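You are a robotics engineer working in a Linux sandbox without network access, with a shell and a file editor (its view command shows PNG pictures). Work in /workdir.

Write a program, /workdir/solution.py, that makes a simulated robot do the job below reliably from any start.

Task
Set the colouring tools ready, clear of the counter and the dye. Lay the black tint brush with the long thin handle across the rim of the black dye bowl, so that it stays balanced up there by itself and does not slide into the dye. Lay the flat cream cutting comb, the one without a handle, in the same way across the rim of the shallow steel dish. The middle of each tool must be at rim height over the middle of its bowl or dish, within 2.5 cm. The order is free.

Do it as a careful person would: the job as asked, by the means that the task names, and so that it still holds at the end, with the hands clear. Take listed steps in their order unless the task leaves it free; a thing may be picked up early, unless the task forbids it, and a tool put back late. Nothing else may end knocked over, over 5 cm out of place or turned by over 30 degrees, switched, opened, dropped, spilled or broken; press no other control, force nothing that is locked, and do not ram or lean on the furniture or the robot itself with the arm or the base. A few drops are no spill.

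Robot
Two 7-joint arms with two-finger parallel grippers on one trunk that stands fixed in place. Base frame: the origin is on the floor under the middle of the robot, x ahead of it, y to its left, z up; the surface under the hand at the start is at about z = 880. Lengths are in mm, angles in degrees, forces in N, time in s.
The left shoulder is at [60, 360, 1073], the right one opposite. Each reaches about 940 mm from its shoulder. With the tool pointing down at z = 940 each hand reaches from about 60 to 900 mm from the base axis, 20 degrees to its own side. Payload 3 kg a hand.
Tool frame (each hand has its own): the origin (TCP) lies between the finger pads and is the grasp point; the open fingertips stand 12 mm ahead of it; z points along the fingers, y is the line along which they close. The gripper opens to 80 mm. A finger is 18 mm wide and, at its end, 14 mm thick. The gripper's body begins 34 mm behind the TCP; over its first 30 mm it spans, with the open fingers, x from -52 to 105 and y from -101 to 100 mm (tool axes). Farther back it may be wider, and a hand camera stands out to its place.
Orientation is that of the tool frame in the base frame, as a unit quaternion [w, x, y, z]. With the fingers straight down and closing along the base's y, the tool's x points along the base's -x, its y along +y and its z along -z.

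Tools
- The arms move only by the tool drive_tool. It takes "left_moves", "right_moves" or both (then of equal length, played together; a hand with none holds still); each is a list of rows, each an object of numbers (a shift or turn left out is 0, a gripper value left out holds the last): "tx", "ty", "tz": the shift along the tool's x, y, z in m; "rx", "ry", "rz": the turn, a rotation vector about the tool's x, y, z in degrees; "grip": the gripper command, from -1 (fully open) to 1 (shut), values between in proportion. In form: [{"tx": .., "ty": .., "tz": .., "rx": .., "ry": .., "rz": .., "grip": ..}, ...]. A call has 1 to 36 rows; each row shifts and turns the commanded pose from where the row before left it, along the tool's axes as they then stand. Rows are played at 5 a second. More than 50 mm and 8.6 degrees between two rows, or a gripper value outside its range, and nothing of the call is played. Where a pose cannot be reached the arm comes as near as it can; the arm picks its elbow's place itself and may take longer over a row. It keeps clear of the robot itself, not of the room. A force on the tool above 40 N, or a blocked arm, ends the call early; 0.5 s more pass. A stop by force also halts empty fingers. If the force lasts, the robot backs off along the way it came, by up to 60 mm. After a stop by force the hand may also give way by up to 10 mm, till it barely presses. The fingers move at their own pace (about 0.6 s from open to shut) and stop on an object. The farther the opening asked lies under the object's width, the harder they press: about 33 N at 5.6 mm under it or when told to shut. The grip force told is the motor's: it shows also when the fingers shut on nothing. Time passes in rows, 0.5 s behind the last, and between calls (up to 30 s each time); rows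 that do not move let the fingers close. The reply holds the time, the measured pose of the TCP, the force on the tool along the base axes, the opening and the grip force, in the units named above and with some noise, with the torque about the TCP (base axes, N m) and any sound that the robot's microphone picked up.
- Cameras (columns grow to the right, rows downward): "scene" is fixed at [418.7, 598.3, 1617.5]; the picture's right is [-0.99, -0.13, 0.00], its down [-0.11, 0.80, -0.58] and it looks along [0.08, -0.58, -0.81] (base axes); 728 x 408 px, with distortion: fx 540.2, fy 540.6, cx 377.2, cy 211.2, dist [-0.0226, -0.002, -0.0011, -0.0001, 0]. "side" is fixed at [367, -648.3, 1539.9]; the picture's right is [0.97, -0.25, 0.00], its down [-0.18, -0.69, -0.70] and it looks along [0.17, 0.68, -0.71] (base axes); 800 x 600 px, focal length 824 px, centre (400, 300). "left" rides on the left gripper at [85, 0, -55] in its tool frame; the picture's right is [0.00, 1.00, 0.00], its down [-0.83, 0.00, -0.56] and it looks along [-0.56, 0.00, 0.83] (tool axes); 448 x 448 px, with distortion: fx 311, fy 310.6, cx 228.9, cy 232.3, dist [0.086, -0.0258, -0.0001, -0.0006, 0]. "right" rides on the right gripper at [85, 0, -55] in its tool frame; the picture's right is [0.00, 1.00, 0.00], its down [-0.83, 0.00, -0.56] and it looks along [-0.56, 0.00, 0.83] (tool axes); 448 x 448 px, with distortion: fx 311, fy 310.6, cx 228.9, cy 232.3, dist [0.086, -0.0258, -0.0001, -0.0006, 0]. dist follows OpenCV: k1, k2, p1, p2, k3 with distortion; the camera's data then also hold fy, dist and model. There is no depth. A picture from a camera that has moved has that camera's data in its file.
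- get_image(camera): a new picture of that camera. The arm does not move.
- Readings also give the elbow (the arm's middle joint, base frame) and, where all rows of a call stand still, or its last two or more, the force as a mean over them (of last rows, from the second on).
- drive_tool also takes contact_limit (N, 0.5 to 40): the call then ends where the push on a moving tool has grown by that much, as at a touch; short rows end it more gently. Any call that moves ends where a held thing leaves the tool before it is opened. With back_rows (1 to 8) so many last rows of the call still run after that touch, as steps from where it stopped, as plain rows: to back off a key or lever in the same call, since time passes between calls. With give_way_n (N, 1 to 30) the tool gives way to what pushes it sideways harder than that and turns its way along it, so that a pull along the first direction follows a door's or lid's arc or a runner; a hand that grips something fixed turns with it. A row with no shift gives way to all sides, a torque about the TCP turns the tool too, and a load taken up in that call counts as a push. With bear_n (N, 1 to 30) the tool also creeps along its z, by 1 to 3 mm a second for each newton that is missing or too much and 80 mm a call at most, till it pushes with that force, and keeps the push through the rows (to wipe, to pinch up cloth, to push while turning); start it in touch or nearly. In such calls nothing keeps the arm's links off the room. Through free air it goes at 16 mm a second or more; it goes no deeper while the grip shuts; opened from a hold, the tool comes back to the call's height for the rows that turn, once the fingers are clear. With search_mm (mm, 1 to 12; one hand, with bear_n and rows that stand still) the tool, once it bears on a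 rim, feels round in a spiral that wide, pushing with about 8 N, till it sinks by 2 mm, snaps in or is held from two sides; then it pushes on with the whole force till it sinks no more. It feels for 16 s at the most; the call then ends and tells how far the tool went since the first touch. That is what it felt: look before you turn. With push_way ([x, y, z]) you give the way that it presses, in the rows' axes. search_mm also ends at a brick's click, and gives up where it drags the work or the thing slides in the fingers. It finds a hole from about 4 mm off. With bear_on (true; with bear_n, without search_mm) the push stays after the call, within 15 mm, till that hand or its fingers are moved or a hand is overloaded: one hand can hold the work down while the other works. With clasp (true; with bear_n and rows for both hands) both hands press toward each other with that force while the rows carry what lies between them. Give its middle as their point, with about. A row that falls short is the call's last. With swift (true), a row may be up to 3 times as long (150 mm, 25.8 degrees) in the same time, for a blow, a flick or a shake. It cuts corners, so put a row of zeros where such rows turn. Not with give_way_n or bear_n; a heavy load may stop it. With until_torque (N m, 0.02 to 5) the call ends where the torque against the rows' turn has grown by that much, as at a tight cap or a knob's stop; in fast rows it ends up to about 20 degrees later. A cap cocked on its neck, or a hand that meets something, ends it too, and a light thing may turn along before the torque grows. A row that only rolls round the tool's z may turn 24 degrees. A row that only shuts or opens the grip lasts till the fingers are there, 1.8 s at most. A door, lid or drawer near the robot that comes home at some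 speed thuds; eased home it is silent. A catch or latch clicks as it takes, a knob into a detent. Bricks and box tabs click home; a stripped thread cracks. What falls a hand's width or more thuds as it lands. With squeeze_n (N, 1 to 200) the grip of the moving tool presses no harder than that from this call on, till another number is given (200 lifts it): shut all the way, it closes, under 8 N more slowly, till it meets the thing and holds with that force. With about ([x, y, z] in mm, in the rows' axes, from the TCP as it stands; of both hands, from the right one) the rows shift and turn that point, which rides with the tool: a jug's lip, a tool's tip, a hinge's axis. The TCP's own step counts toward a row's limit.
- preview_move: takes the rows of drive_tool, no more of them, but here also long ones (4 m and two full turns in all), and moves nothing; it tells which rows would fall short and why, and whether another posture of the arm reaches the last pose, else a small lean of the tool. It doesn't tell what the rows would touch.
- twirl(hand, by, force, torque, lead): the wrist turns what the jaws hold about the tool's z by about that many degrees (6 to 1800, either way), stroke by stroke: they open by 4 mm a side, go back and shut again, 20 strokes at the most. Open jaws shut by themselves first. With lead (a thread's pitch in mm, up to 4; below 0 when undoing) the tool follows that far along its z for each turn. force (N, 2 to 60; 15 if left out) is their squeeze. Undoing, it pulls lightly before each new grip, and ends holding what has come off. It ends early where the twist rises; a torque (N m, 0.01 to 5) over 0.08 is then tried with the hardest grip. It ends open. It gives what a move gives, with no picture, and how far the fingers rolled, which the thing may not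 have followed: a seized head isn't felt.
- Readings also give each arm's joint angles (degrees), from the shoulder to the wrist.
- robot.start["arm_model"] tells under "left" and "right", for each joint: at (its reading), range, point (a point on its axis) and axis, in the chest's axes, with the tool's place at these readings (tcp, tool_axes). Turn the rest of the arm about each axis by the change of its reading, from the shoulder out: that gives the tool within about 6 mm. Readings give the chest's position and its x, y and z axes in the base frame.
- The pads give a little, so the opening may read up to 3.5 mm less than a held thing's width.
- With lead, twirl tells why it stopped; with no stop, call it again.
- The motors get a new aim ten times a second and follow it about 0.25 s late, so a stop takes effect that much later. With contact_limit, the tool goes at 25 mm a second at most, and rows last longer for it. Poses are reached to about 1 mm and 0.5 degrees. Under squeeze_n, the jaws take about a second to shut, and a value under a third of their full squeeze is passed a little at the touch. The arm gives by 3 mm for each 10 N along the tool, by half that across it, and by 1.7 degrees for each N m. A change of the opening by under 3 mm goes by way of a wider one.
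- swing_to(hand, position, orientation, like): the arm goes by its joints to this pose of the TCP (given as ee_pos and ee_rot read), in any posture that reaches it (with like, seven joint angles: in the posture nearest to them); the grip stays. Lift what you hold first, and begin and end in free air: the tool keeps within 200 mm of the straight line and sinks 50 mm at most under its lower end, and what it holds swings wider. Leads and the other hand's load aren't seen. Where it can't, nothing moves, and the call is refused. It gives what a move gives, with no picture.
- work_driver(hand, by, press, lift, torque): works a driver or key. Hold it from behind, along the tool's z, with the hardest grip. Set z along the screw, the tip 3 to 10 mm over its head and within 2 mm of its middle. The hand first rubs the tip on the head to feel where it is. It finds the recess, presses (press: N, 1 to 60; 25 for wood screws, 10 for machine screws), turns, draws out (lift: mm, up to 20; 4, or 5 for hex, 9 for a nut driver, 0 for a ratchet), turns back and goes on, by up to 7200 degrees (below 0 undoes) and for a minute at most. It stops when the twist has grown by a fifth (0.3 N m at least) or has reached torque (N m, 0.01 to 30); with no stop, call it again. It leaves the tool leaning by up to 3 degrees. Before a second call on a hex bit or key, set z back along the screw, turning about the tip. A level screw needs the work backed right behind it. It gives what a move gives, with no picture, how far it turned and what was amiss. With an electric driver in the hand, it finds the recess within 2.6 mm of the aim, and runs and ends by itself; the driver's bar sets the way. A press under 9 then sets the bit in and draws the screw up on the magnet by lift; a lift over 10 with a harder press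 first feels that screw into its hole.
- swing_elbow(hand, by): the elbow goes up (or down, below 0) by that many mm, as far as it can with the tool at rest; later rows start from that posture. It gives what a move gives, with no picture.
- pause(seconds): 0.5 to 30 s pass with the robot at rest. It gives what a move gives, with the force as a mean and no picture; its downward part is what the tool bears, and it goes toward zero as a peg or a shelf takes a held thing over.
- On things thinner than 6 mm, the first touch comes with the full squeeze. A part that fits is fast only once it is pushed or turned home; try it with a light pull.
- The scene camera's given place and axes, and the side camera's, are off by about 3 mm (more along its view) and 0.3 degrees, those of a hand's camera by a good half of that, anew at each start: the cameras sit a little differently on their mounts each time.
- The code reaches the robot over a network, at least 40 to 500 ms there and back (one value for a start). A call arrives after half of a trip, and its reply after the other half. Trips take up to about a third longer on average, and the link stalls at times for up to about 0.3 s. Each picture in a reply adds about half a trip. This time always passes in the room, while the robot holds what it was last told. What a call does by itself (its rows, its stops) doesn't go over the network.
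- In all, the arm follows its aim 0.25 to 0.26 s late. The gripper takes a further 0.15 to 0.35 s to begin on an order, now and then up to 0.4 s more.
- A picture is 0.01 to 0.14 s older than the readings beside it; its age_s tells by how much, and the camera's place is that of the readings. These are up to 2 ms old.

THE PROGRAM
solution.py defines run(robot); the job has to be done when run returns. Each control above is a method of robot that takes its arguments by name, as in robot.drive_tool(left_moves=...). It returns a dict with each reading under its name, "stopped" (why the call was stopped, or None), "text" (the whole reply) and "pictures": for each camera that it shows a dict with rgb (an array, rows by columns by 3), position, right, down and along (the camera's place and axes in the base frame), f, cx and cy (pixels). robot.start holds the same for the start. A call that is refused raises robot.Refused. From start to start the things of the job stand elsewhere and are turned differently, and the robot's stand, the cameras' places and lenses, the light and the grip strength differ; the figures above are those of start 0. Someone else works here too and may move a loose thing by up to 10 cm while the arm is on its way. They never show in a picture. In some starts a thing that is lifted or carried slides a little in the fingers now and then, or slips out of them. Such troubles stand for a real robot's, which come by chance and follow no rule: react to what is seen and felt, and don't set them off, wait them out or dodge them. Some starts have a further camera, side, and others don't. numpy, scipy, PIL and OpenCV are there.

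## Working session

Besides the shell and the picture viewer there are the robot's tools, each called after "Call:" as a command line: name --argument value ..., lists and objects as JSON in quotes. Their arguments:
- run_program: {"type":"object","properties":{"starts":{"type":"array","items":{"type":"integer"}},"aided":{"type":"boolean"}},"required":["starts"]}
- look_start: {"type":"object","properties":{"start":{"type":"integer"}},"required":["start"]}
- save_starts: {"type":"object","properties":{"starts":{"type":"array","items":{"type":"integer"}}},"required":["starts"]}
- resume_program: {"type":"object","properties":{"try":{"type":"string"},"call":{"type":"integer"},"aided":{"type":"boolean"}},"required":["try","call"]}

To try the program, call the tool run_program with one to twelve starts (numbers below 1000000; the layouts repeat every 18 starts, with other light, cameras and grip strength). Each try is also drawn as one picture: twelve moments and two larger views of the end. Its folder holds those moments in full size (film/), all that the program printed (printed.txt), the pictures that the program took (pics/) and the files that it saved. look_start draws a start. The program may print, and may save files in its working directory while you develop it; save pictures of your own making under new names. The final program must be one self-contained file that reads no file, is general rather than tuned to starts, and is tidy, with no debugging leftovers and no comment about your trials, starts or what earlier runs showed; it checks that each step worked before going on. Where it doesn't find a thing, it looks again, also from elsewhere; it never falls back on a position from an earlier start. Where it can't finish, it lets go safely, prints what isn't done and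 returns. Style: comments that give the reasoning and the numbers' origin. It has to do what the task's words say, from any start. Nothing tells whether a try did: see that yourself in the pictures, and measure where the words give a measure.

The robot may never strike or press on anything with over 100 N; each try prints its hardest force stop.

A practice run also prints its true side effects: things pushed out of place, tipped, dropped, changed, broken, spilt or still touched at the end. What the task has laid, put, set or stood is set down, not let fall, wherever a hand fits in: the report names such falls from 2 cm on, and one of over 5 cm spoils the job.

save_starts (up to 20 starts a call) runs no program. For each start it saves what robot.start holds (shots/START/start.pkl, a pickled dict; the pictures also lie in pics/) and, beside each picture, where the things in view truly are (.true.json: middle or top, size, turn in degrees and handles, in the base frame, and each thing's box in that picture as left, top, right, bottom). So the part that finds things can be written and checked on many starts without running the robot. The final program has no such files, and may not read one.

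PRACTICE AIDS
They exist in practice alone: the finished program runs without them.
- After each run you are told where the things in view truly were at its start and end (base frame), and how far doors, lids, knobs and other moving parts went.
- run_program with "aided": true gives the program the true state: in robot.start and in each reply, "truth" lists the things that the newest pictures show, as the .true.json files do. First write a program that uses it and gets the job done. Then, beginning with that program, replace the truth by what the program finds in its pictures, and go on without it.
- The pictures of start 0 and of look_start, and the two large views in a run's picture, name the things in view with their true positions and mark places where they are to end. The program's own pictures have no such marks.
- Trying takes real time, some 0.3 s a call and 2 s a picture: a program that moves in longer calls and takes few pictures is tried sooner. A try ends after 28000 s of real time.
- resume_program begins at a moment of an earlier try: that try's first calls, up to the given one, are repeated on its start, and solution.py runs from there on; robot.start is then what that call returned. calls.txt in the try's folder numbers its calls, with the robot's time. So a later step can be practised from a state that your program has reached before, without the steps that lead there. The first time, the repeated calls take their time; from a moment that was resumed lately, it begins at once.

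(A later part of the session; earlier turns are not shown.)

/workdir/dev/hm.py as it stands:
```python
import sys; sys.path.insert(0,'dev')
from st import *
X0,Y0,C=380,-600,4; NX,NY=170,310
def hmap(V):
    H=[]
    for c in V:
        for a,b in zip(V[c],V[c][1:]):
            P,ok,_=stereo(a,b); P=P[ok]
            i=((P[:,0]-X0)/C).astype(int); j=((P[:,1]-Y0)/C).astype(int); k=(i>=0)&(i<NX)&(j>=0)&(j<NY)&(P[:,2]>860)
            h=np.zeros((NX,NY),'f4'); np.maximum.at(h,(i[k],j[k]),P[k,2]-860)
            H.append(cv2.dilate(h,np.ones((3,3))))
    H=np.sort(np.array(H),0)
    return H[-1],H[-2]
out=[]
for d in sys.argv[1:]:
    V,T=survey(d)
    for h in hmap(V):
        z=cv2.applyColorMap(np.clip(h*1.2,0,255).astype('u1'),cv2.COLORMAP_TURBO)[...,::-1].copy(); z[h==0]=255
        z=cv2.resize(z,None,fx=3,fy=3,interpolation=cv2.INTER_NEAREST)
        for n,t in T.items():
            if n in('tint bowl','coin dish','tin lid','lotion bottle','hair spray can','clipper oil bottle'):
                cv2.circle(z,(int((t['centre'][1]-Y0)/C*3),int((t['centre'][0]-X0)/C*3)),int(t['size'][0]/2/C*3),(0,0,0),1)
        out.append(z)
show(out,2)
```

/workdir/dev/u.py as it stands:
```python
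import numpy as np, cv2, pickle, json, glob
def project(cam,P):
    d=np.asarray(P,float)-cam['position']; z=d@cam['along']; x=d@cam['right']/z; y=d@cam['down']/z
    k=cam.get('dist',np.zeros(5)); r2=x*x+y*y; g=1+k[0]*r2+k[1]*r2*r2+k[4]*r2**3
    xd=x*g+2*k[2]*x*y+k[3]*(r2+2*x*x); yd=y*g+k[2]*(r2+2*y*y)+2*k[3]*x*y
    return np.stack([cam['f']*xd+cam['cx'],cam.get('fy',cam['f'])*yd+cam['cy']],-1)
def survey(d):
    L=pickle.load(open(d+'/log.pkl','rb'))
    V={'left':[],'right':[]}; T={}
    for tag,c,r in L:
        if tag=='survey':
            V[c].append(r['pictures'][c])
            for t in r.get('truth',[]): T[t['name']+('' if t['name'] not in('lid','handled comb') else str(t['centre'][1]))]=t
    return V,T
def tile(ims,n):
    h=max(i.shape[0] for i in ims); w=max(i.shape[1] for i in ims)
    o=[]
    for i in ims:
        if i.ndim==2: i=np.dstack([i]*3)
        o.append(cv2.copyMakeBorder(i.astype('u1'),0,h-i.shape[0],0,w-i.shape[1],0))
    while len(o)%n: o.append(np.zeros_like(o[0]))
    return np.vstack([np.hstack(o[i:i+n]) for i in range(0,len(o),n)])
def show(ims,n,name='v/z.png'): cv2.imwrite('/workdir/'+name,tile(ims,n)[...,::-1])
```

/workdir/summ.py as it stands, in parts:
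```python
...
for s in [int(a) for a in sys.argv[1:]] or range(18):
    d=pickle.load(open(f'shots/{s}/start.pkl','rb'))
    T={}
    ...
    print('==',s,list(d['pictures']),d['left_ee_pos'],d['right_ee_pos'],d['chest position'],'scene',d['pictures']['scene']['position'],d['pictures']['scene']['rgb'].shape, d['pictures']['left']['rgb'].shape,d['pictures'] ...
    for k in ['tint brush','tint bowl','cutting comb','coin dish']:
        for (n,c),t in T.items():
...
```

View /workdir/v/z.png

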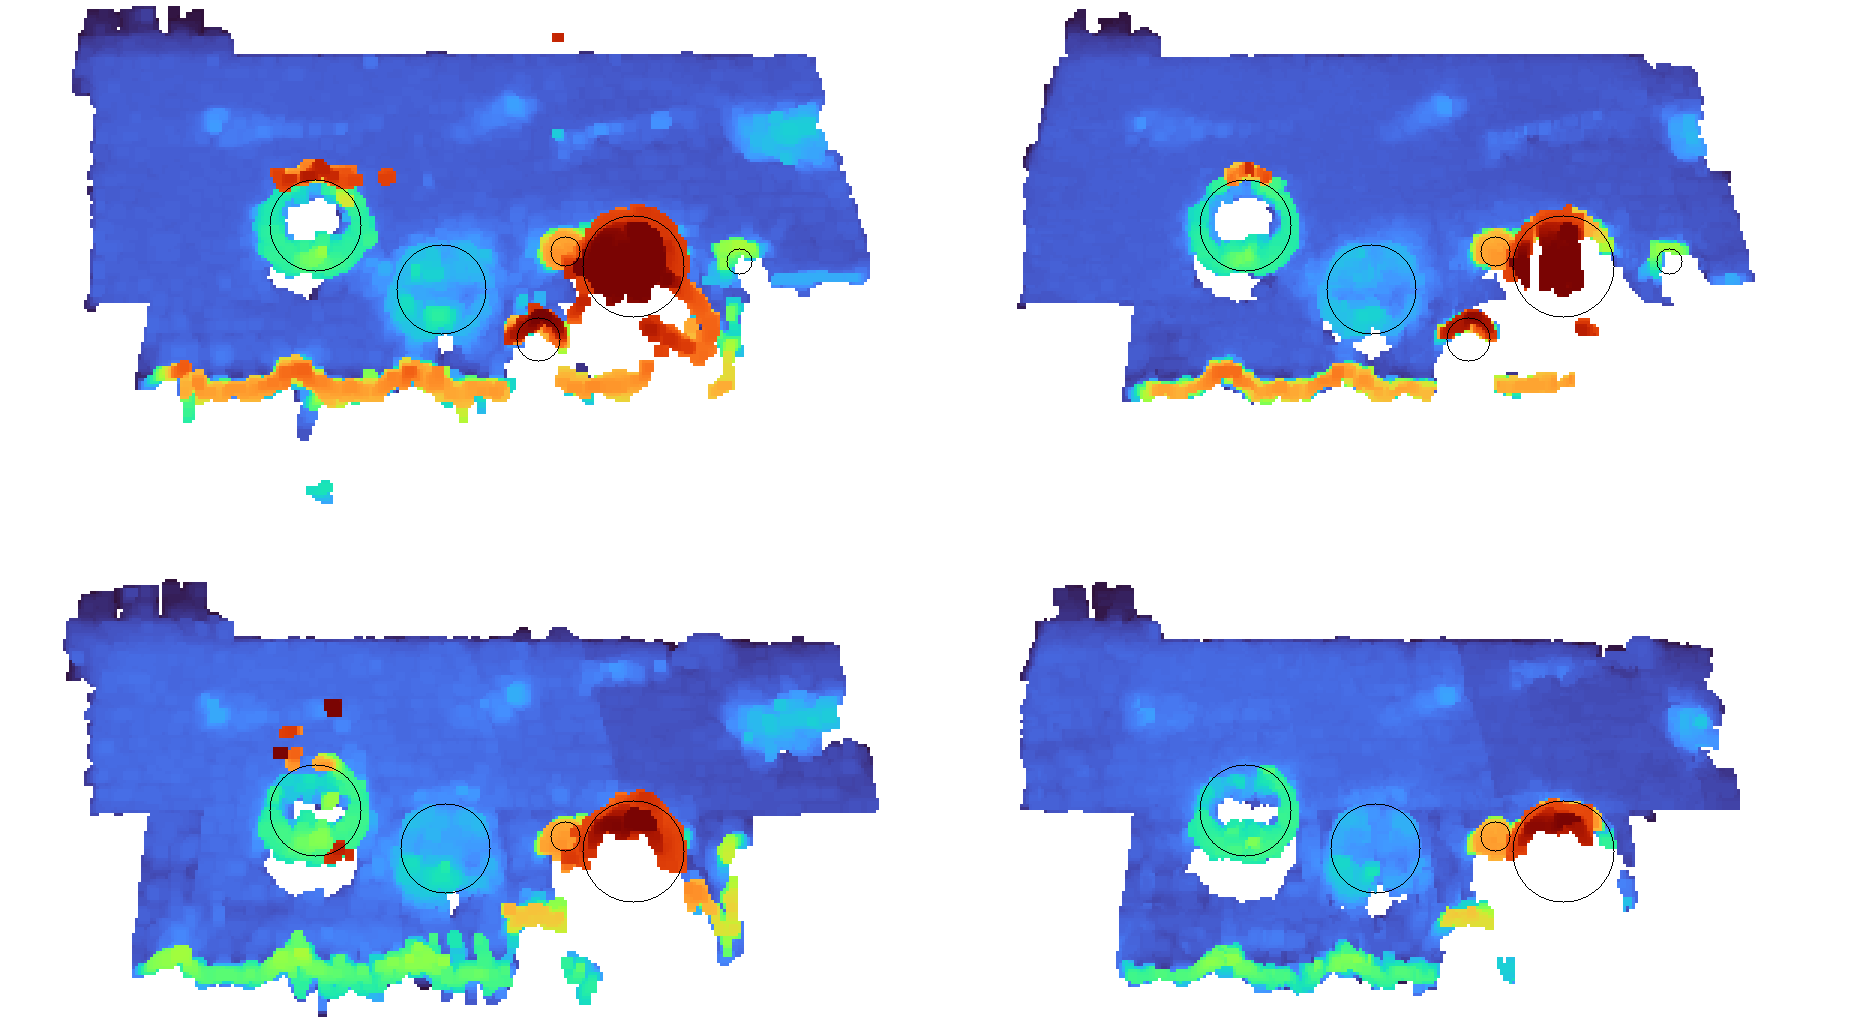

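```bash
cd /workdir
cat > dev/avg.py <<'E'
import sys; sys.path.insert(0,'dev')
from u import *
out=[]
pics=[]
for s in range(18):
    d=pickle.load(open(f'shots/{s}/start.pkl','rb'))
    for c in ('left','right'):
        pics.append((d['pictures'][c],{t['name']:t for t in json.load(open(f'shots/{s}/pics/000_{c}.true.json'))['things']}))
for name,z,hw in (('tint brush',886,35),('cutting comb',883,35)):
    L=[]
    for cam,T in pics:
        if name not in T: continue
        t=T[name]; a=np.radians(t['yaw']); u,v=np.meshgrid(np.arange(-115,115,1/7),np.arange(hw,-hw,-1/7))
        P=np.stack([t['centre'][0]+u*np.cos(a)-v*np.sin(a),t['centre'][1]+u*np.sin(a)+v*np.cos(a),z+0*u],-1)
        uv=project(cam,P).astype('f4')
        if uv.min()<0 or uv.max()>447 or uv[...,1].max()>310: continue
        L.append((np.linalg.norm(cam['position']-t['centre']),cv2.remap(cam['rgb'],uv[...,0],uv[...,1],cv2.INTER_CUBIC)))
    L.sort(key=lambda e:e[0]); print(name,len(L),L[0][0])
    for im in (L[0][1],np.mean([l[1] for l in L],0).astype('u1'))[:2 if name=='tint brush' else 1]:
        im=im.copy()
        for x in range(-110,115,10): cv2.line(im,((x+115)*7,0),((x+115)*7,hw*14),(0,255,255),1); cv2.putText(im,str(x),((x+115)*7,15),0,.45,(255,0,0),1)
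        for y in range(-30,35,10): cv2.line(im,(0,(hw-y)*7),(1610,(hw-y)*7),(0,255,255),1); cv2.putText(im,str(y),(0,(hw-y)*7),0,.45,(255,0,0),1)
        out.append(im)
show(out,1)
E
python3 dev/avg.py
```

```text
tint brush 16 300.0982172556179
cutting comb 10 270.77032703012355
```

View /workdir/v/z.png

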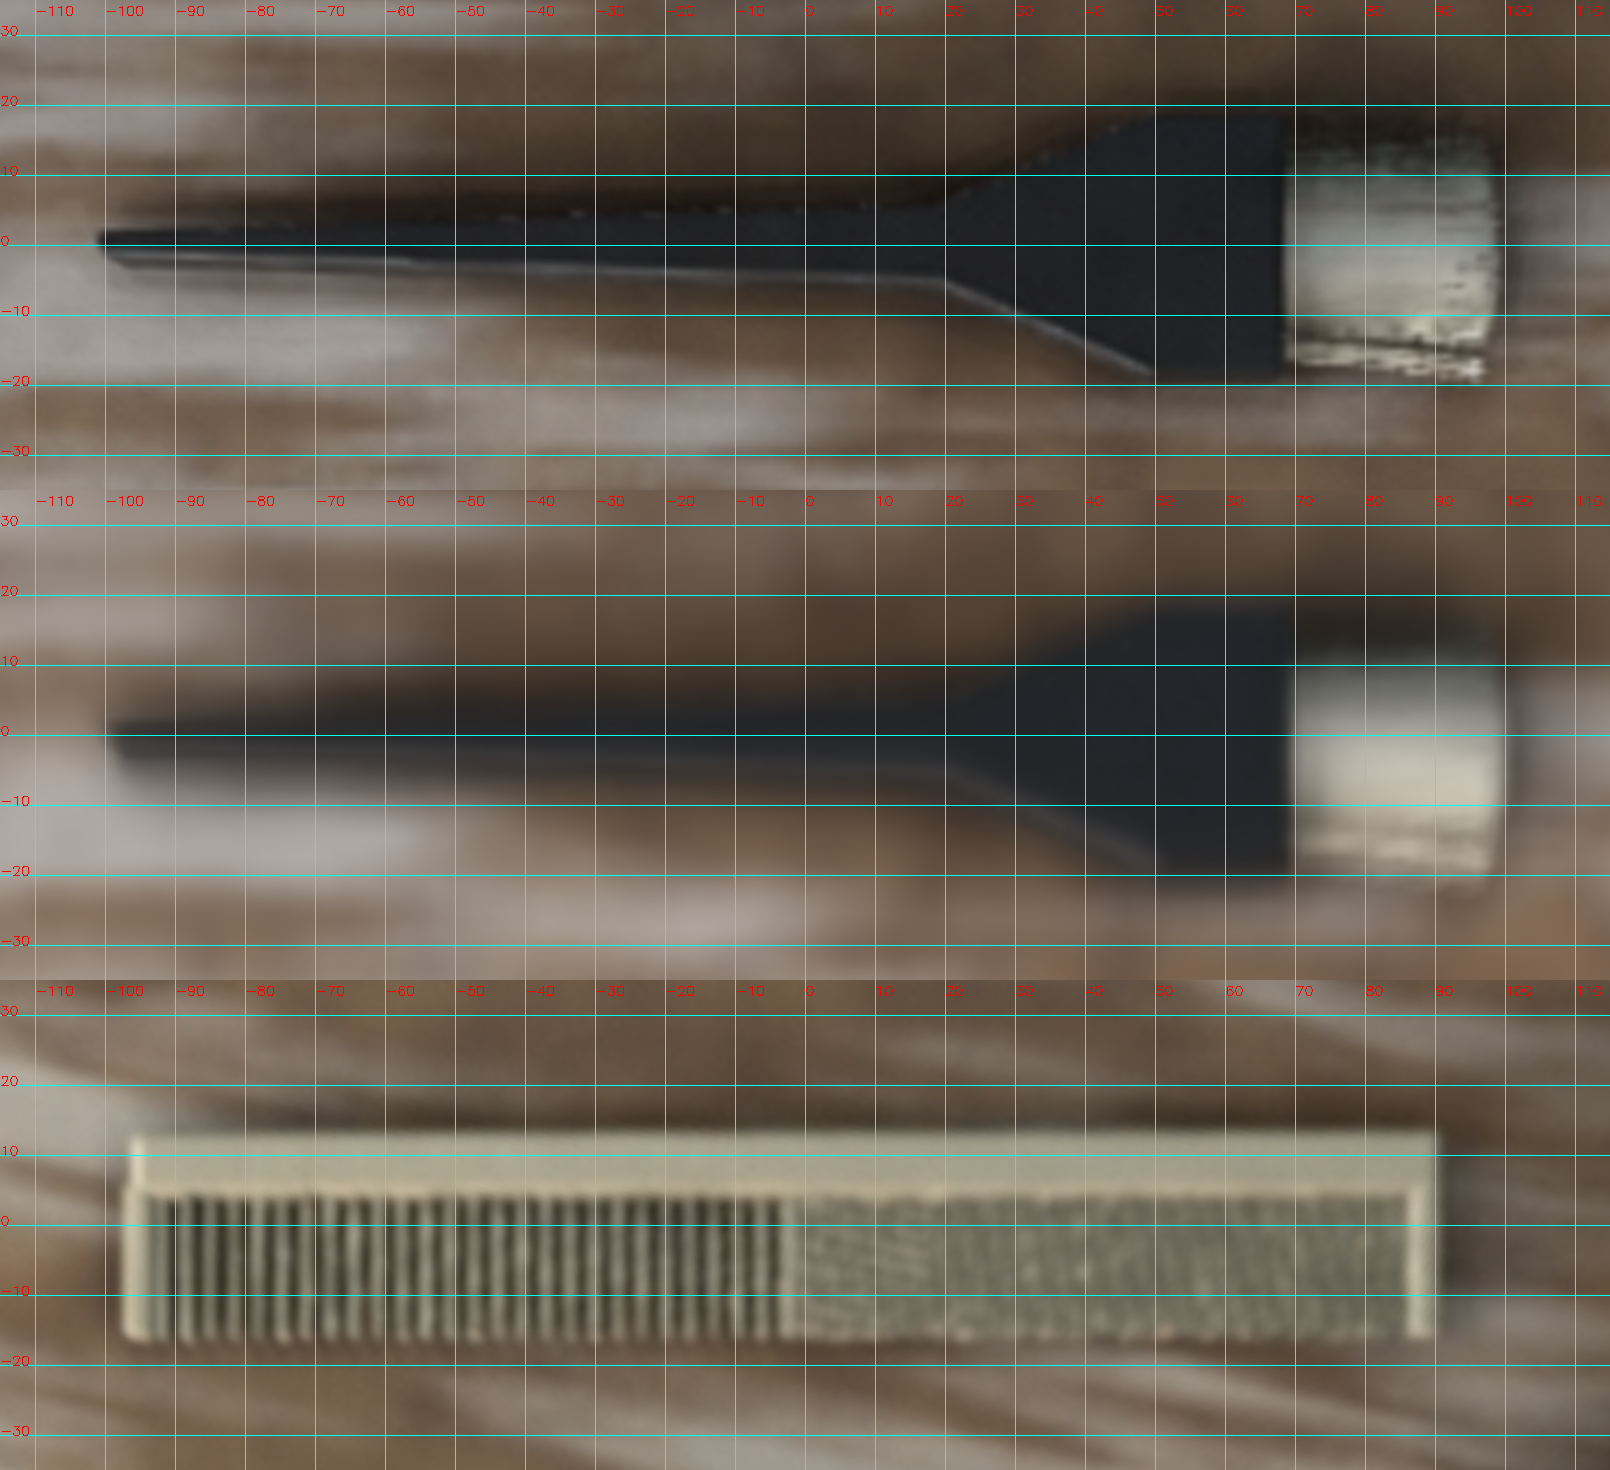

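```bash
cd /workdir
cat > dev/p1_see.py <<'E'
import numpy as np
import cv2
from scipy import ndimage
from scipy.spatial.transform import Rotation

COUNTER_Z = 880.0


def turn_z(deg):
    return Rotation.from_euler("z", deg, degrees=True).as_matrix()


def turn_y(deg):
    return Rotation.from_euler("y", deg, degrees=True).as_matrix()


def outline(corners, spacing=1.0):
    """Points along an anticlockwise polygon with their inward normals."""
    corners = np.array(corners, float)
    points, normals = [], []
    for a, b in zip(corners, np.roll(corners, -1, axis=0)):
        length = np.linalg.norm(b - a)
        count = max(int(length / spacing), 1)
        points.append(a + np.outer((np.arange(count) + 0.5) / count, b - a))
        normals.append(np.tile([a[1] - b[1], b[0] - a[0]], (count, 1)) / length)
    return np.vstack(points), np.vstack(normals)


class Tool:
    round = False

    def __init__(self, name, profile, thickness, colour, edge, period):
        self.name, self.thickness, self.colour, self.edge, self.period = name, thickness, np.array(colour), edge, period
        self.profile = np.array(profile, float)
        corners = [(u, -w) for u, w in profile] + [(u, w) for u, w in reversed(profile)]
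        self.points, self.normals = outline(corners)
        self.normals = self.normals * (1 + 2 * np.abs(self.normals[:, :1]))
        self.level = thickness - 1


class Vessel:
    round = True

    def __init__(self, name, radius, height):
        self.name, self.radius, self.height, self.level = name, radius, height, height
        a = np.radians(np.arange(360))
        self.points = radius * np.stack([np.cos(a), np.sin(a)], 1)
        self.normals = np.stack([np.cos(2 * a), np.sin(2 * a)], 1)
        self.edge = 0.06


BRUSH = Tool("tint brush", [(-99.5, 2), (20, 6), (50, 19), (70, 19)], 6, (-1.5, 0, 0.5), 0.08, 360)
COMB = Tool("cutting comb", [(-92.5, 14.5), (92.5, 14.5)], 4, (-1.5, 2.6, -1.0), 0.02, 180)
BOWL = Vessel("dye bowl", 60.5, 56)
DISH = Vessel("steel dish", 58.5, 31)


class Picture:
    def __init__(self, data, hand=None):
        self.data = data
        self.rgb = np.asarray(data["rgb"])
        self.log = np.log(self.rgb.astype(np.float32) + 10)
        self.position, self.right, self.down, self.along = (
            np.asarray(data[k], float) for k in ("position", "right", "down", "along"))
        self.free = np.zeros(self.rgb.shape[:2], np.uint8)
        self.free[2:-2, 2:-2] = 1
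        if hand is not None:
            position, axes, opening = hand
            for side in (-1, 1):
                for inner, outer, z0, z1 in ((-2, 17, 14, -8), (4, 30, -6, -40)):
                    box = [(x, side * (opening / 2 + y), z) for x in (-12, 12) for y in (inner, outer) for z in (z0, z1)]
                    self.hide(position + np.array(box) @ axes.T)

    def pixels(self, points):
        d = points - self.position
        depth = np.maximum(d @ self.along, 1e-3)
        x, y = d @ self.right / depth, d @ self.down / depth
        k1, k2, p1, p2, k3 = self.data.get("dist", np.zeros(5))
        r2 = np.minimum(x * x + y * y, 1.5)
        gain = 1 + r2 * (k1 + r2 * (k2 + r2 * k3))
        u = self.data["f"] * (x * gain + 2 * p1 * x * y * (r2 < 1.5) + p2 * (r2 + 2 * x * x * (r2 < 1.5))) + self.data["cx"]
        v = self.data.get("fy", self.data["f"]) * (y * gain + p1 * (r2 + 2 * y * y * (r2 < 1.5)) + 2 * p2 * x * y * (r2 < 1.5)) + self.data["cy"]
        return np.clip(np.stack([u, v], -1), -5000, 5000).astype(np.float32)

    def hide(self, points):
        cv2.fillConvexPoly(self.free, cv2.convexHull(np.round(self.pixels(points)).astype(np.int32)), 0)

    def sample(self, image, points):
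        uv = self.pixels(points)
        return cv2.remap(image, uv, None, cv2.INTER_LINEAR), cv2.remap(self.free, uv, None, cv2.INTER_NEAREST)


def edge_field(pictures, thing, grid, step):
    total = np.zeros(grid.shape[:2] + (2,), np.float32)
    count = np.zeros(grid.shape[:2], np.float32)
    for picture in pictures:
        plan, free = picture.sample(picture.log, grid)
        free = cv2.erode(free, np.ones((5, 5), np.uint8))
        if not thing.round:
            plan = plan @ thing.colour.astype(np.float32)
        plan = cv2.GaussianBlur(plan, (0, 0), max(0.8, 0.9 / step))
        g0, g1 = (np.gradient(plan, axis=k) / min(step, 1.5) for k in (0, 1))
        if thing.round:
            field = np.dstack([(g0 * g0 - g1 * g1).mean(2), (2 * g0 * g1).mean(2)])
            field /= ((g0 * g0 + g1 * g1).mean(2) + thing.edge ** 2)[..., None]
        else:
            field = np.dstack([g0, g1]) / np.sqrt(g0 * g0 + g1 * g1 + thing.edge ** 2)[..., None]
        total += field * free[..., None]
        count += free
    return total / np.maximum(count, 1)[..., None], (count > 0).astype(np.float32)


def match(pictures, thing, origin, axes, span, angles, step, least_seen=0.6):
    reach = int(np.linalg.norm(thing.points, axis=1).max() / step) + 2
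    n = [int(s / step) for s in span]
    a, b = np.meshgrid(*(np.arange(-k - reach, k + reach + 1) * step for k in n), indexing="ij")
    field, seen = edge_field(pictures, thing, origin + a[..., None] * axes[:, 0] + b[..., None] * axes[:, 1], step)
    weights = np.linalg.norm(thing.normals, axis=1)
    best = np.full((2 * n[0] + 1, 2 * n[1] + 1), -1.0)
    best_angle = np.zeros_like(best)
    for angle in angles:
        turn = turn_z(angle)[:2, :2]
        cells = tuple((np.round(thing.points @ turn.T / step).astype(int) + reach).T)
        template = np.zeros((2 * reach + 1, 2 * reach + 1, 2), np.float32)
        mass = np.zeros(template.shape[:2], np.float32)
        np.add.at(template, cells, thing.normals @ turn.T / weights.sum())
        np.add.at(mass, cells, weights / weights.sum())
        score = cv2.matchTemplate(field, template, cv2.TM_CCORR) / np.maximum(cv2.matchTemplate(seen, mass, cv2.TM_CCORR), least_seen)
        best_angle[score > best] = angle
        best = np.maximum(best, score)
    peaks = np.argwhere(best == ndimage.maximum_filter(best, int(40 / step)))
    peaks = sorted(peaks, key=lambda ij: -best[tuple(ij)])[:5]
    return [(best[i, j], origin + axes[:, :2] @ [(i - n[0]) * step, (j - n[1]) * step], best_angle[i, j]) for i, j in peaks]
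E
cat > dev/t1.py <<'E'
import sys,time; sys.path.insert(0,'dev')
from u import survey,glob
from p1_see import *
def mk(d,w=80):
    # hand pose from the camera pose
    y=d['right']; x=-0.827*d['down']-0.5621*d['along']; z=np.cross(x,y); R=np.stack([x,y,z],1)
    return Picture(d,(d['position']-R@[85,0,-55],R,w))
NAMES={'tint brush':BRUSH,'cutting comb':COMB,'tint bowl':BOWL,'coin dish':DISH}
if __name__=='__main__':
  for d in sorted(glob.glob('runs/003_*')):
    V,T=survey(d); P=[mk(p) for c in V for p in V[c]]
    for n,th in NAMES.items():
        t=time.time()
        r=match(P,th,np.array([700,0,880.+th.level]),np.eye(3),(320,520),[0] if th.round else np.arange(0,th.period,2.5),2.0)
        s,p,a=r[0]
        r2=match(P,th,p,np.eye(3),(6,6),[0] if th.round else a+np.arange(-3,3.1,.5),.7)[0]
        print(d[-2:],n,'%.2f'%s,np.round(p[:2]-T[n]['centre'][:2]),'fine %.2f'%r2[0],np.round(r2[1][:2]-T[n]['centre'][:2],1),r2[2],'next',[(round(float(x[0]),2),int(x[1][0]),int(x[1][1])) for x in r[1:3]],'%.1fs'%(time.time()-t))
E
python3 dev/t1.py
```

```text
18 tint brush 0.82 [ 2. -2.] fine 0.78 [ 1.3 -2. ] 270.0 next [(0.67, 930, 452), (0.51, 878, -456)] 5.6s
18 cutting comb 0.71 [ 0. -2.] fine 0.72 [-0.7 -1.3] 102.0 next [(0.44, 474, -376), (0.44, 474, -408)] 3.3s
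18 tint bowl 0.59 [ 2. -2.] fine 0.56 [ 2.  -2.7] 0.0 next [(0.29, 756, 470), (0.25, 810, 490)] 0.7s
18 coin dish 0.36 [  -6. -192.] fine 0.31 [  -5.3 -191.3] 0.0 next [(0.36, 696, 4), (0.25, 822, -514)] 0.7s
19 tint brush 0.84 [2. 2.] fine 0.81 [1.3 2. ] 269.5 next [(0.55, 920, -474), (0.53, 412, -406)] 5.7s
19 cutting comb 0.80 [1. 1.] fine 0.80 [0.3 0.3] 102.0 next [(0.58, 948, 504), (0.48, 526, -370)] 3.0s
19 tint bowl 0.72 [0. 0.] fine 0.72 [ 0.7 -0.7] 0.0 next [(0.27, 778, -18), (0.25, 820, -500)] 0.7s
19 coin dish 0.56 [ 1. -1.] fine 0.59 [ 1.  -0.3] 0.0 next [(0.3, 828, -508), (0.3, 742, -176)] 0.6s
20 tint brush 0.79 [0. 2.] fine 0.79 [0.7 1.3] 270.5 next [(0.63, 932, 456), (0.55, 874, -452)] 4.6s
20 cutting comb 0.73 [-4. -1.] fine 0.74 [-3.3 -0.3] 102.5 next [(0.47, 474, -370), (0.45, 474, -402)] 2.6s
20 tint bowl 0.71 [0. 0.] fine 0.74 [-0.7  0.7] 0.0 next [(0.3, 756, 470), (0.24, 742, -18)] 0.6s
20 coin dish 0.44 [0. 0.] fine 0.44 [0.  0.7] 0.0 next [(0.35, 686, -178), (0.25, 818, -510)] 0.5s
21 tint brush 0.81 [2. 0.] fine 0.80 [2.7 1.4] 270.0 next [(0.48, 868, -468), (0.46, 878, -402)] 4.2s
21 cutting comb 0.76 [ 2. -3.] fine 0.79 [ 1.3 -3.7] 102.0 next [(0.46, 1020, 460), (0.45, 476, -320)] 2.3s
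21 tint bowl 0.64 [ 2. -2.] fine 0.62 [ 1.3 -0.6] 0.0 next [(0.29, 740, 32), (0.23, 762, 500)] 0.5s
21 coin dish 0.46 [ 3. -4.] fine 0.43 [ 2.3 -4.7] 0.0 next [(0.35, 688, -126), (0.24, 720, 290)] 0.5s
22 tint brush 0.83 [-2.  4.] fine 0.82 [-2.7  3.3] 269.5 next [(0.53, 914, -472), (0.53, 408, -406)] 4.5s
22 cutting comb 0.69 [-2.  1.] fine 0.73 [-1.3 -0.4] 101.5 next [(0.49, 522, -368), (0.47, 946, 504)] 2.4s
22 tint bowl 0.69 [-4.  2.] fine 0.70 [-4.   1.3] 0.0 next [(0.26, 818, -498), (0.25, 762, -24)] 0.5s
22 coin dish 0.58 [-3.  0.] fine 0.60 [-3.  0.] 0.0 next [(0.3, 824, -506), (0.29, 740, -178)] 0.5s
23 tint brush 0.83 [4. 0.] fine 0.80 [2.6 0.7] 269.5 next [(0.52, 520, -404), (0.48, 978, -476)] 4.6s
23 cutting comb 0.64 [ 3. -3.] fine 0.68 [ 1.6 -2.3] 102.0 next [(0.47, 576, -372), (0.45, 574, -404)] 2.2s
23 tint bowl 0.65 [4. 0.] fine 0.64 [ 4.  -0.7] 0.0 next [(0.35, 800, 456), (0.25, 850, -388)] 0.5s
23 coin dish 0.39 [3. 0.] fine 0.37 [ 1.6 -1.4] 0.0 next [(0.37, 828, 460), (0.29, 818, -510)] 0.5s
```

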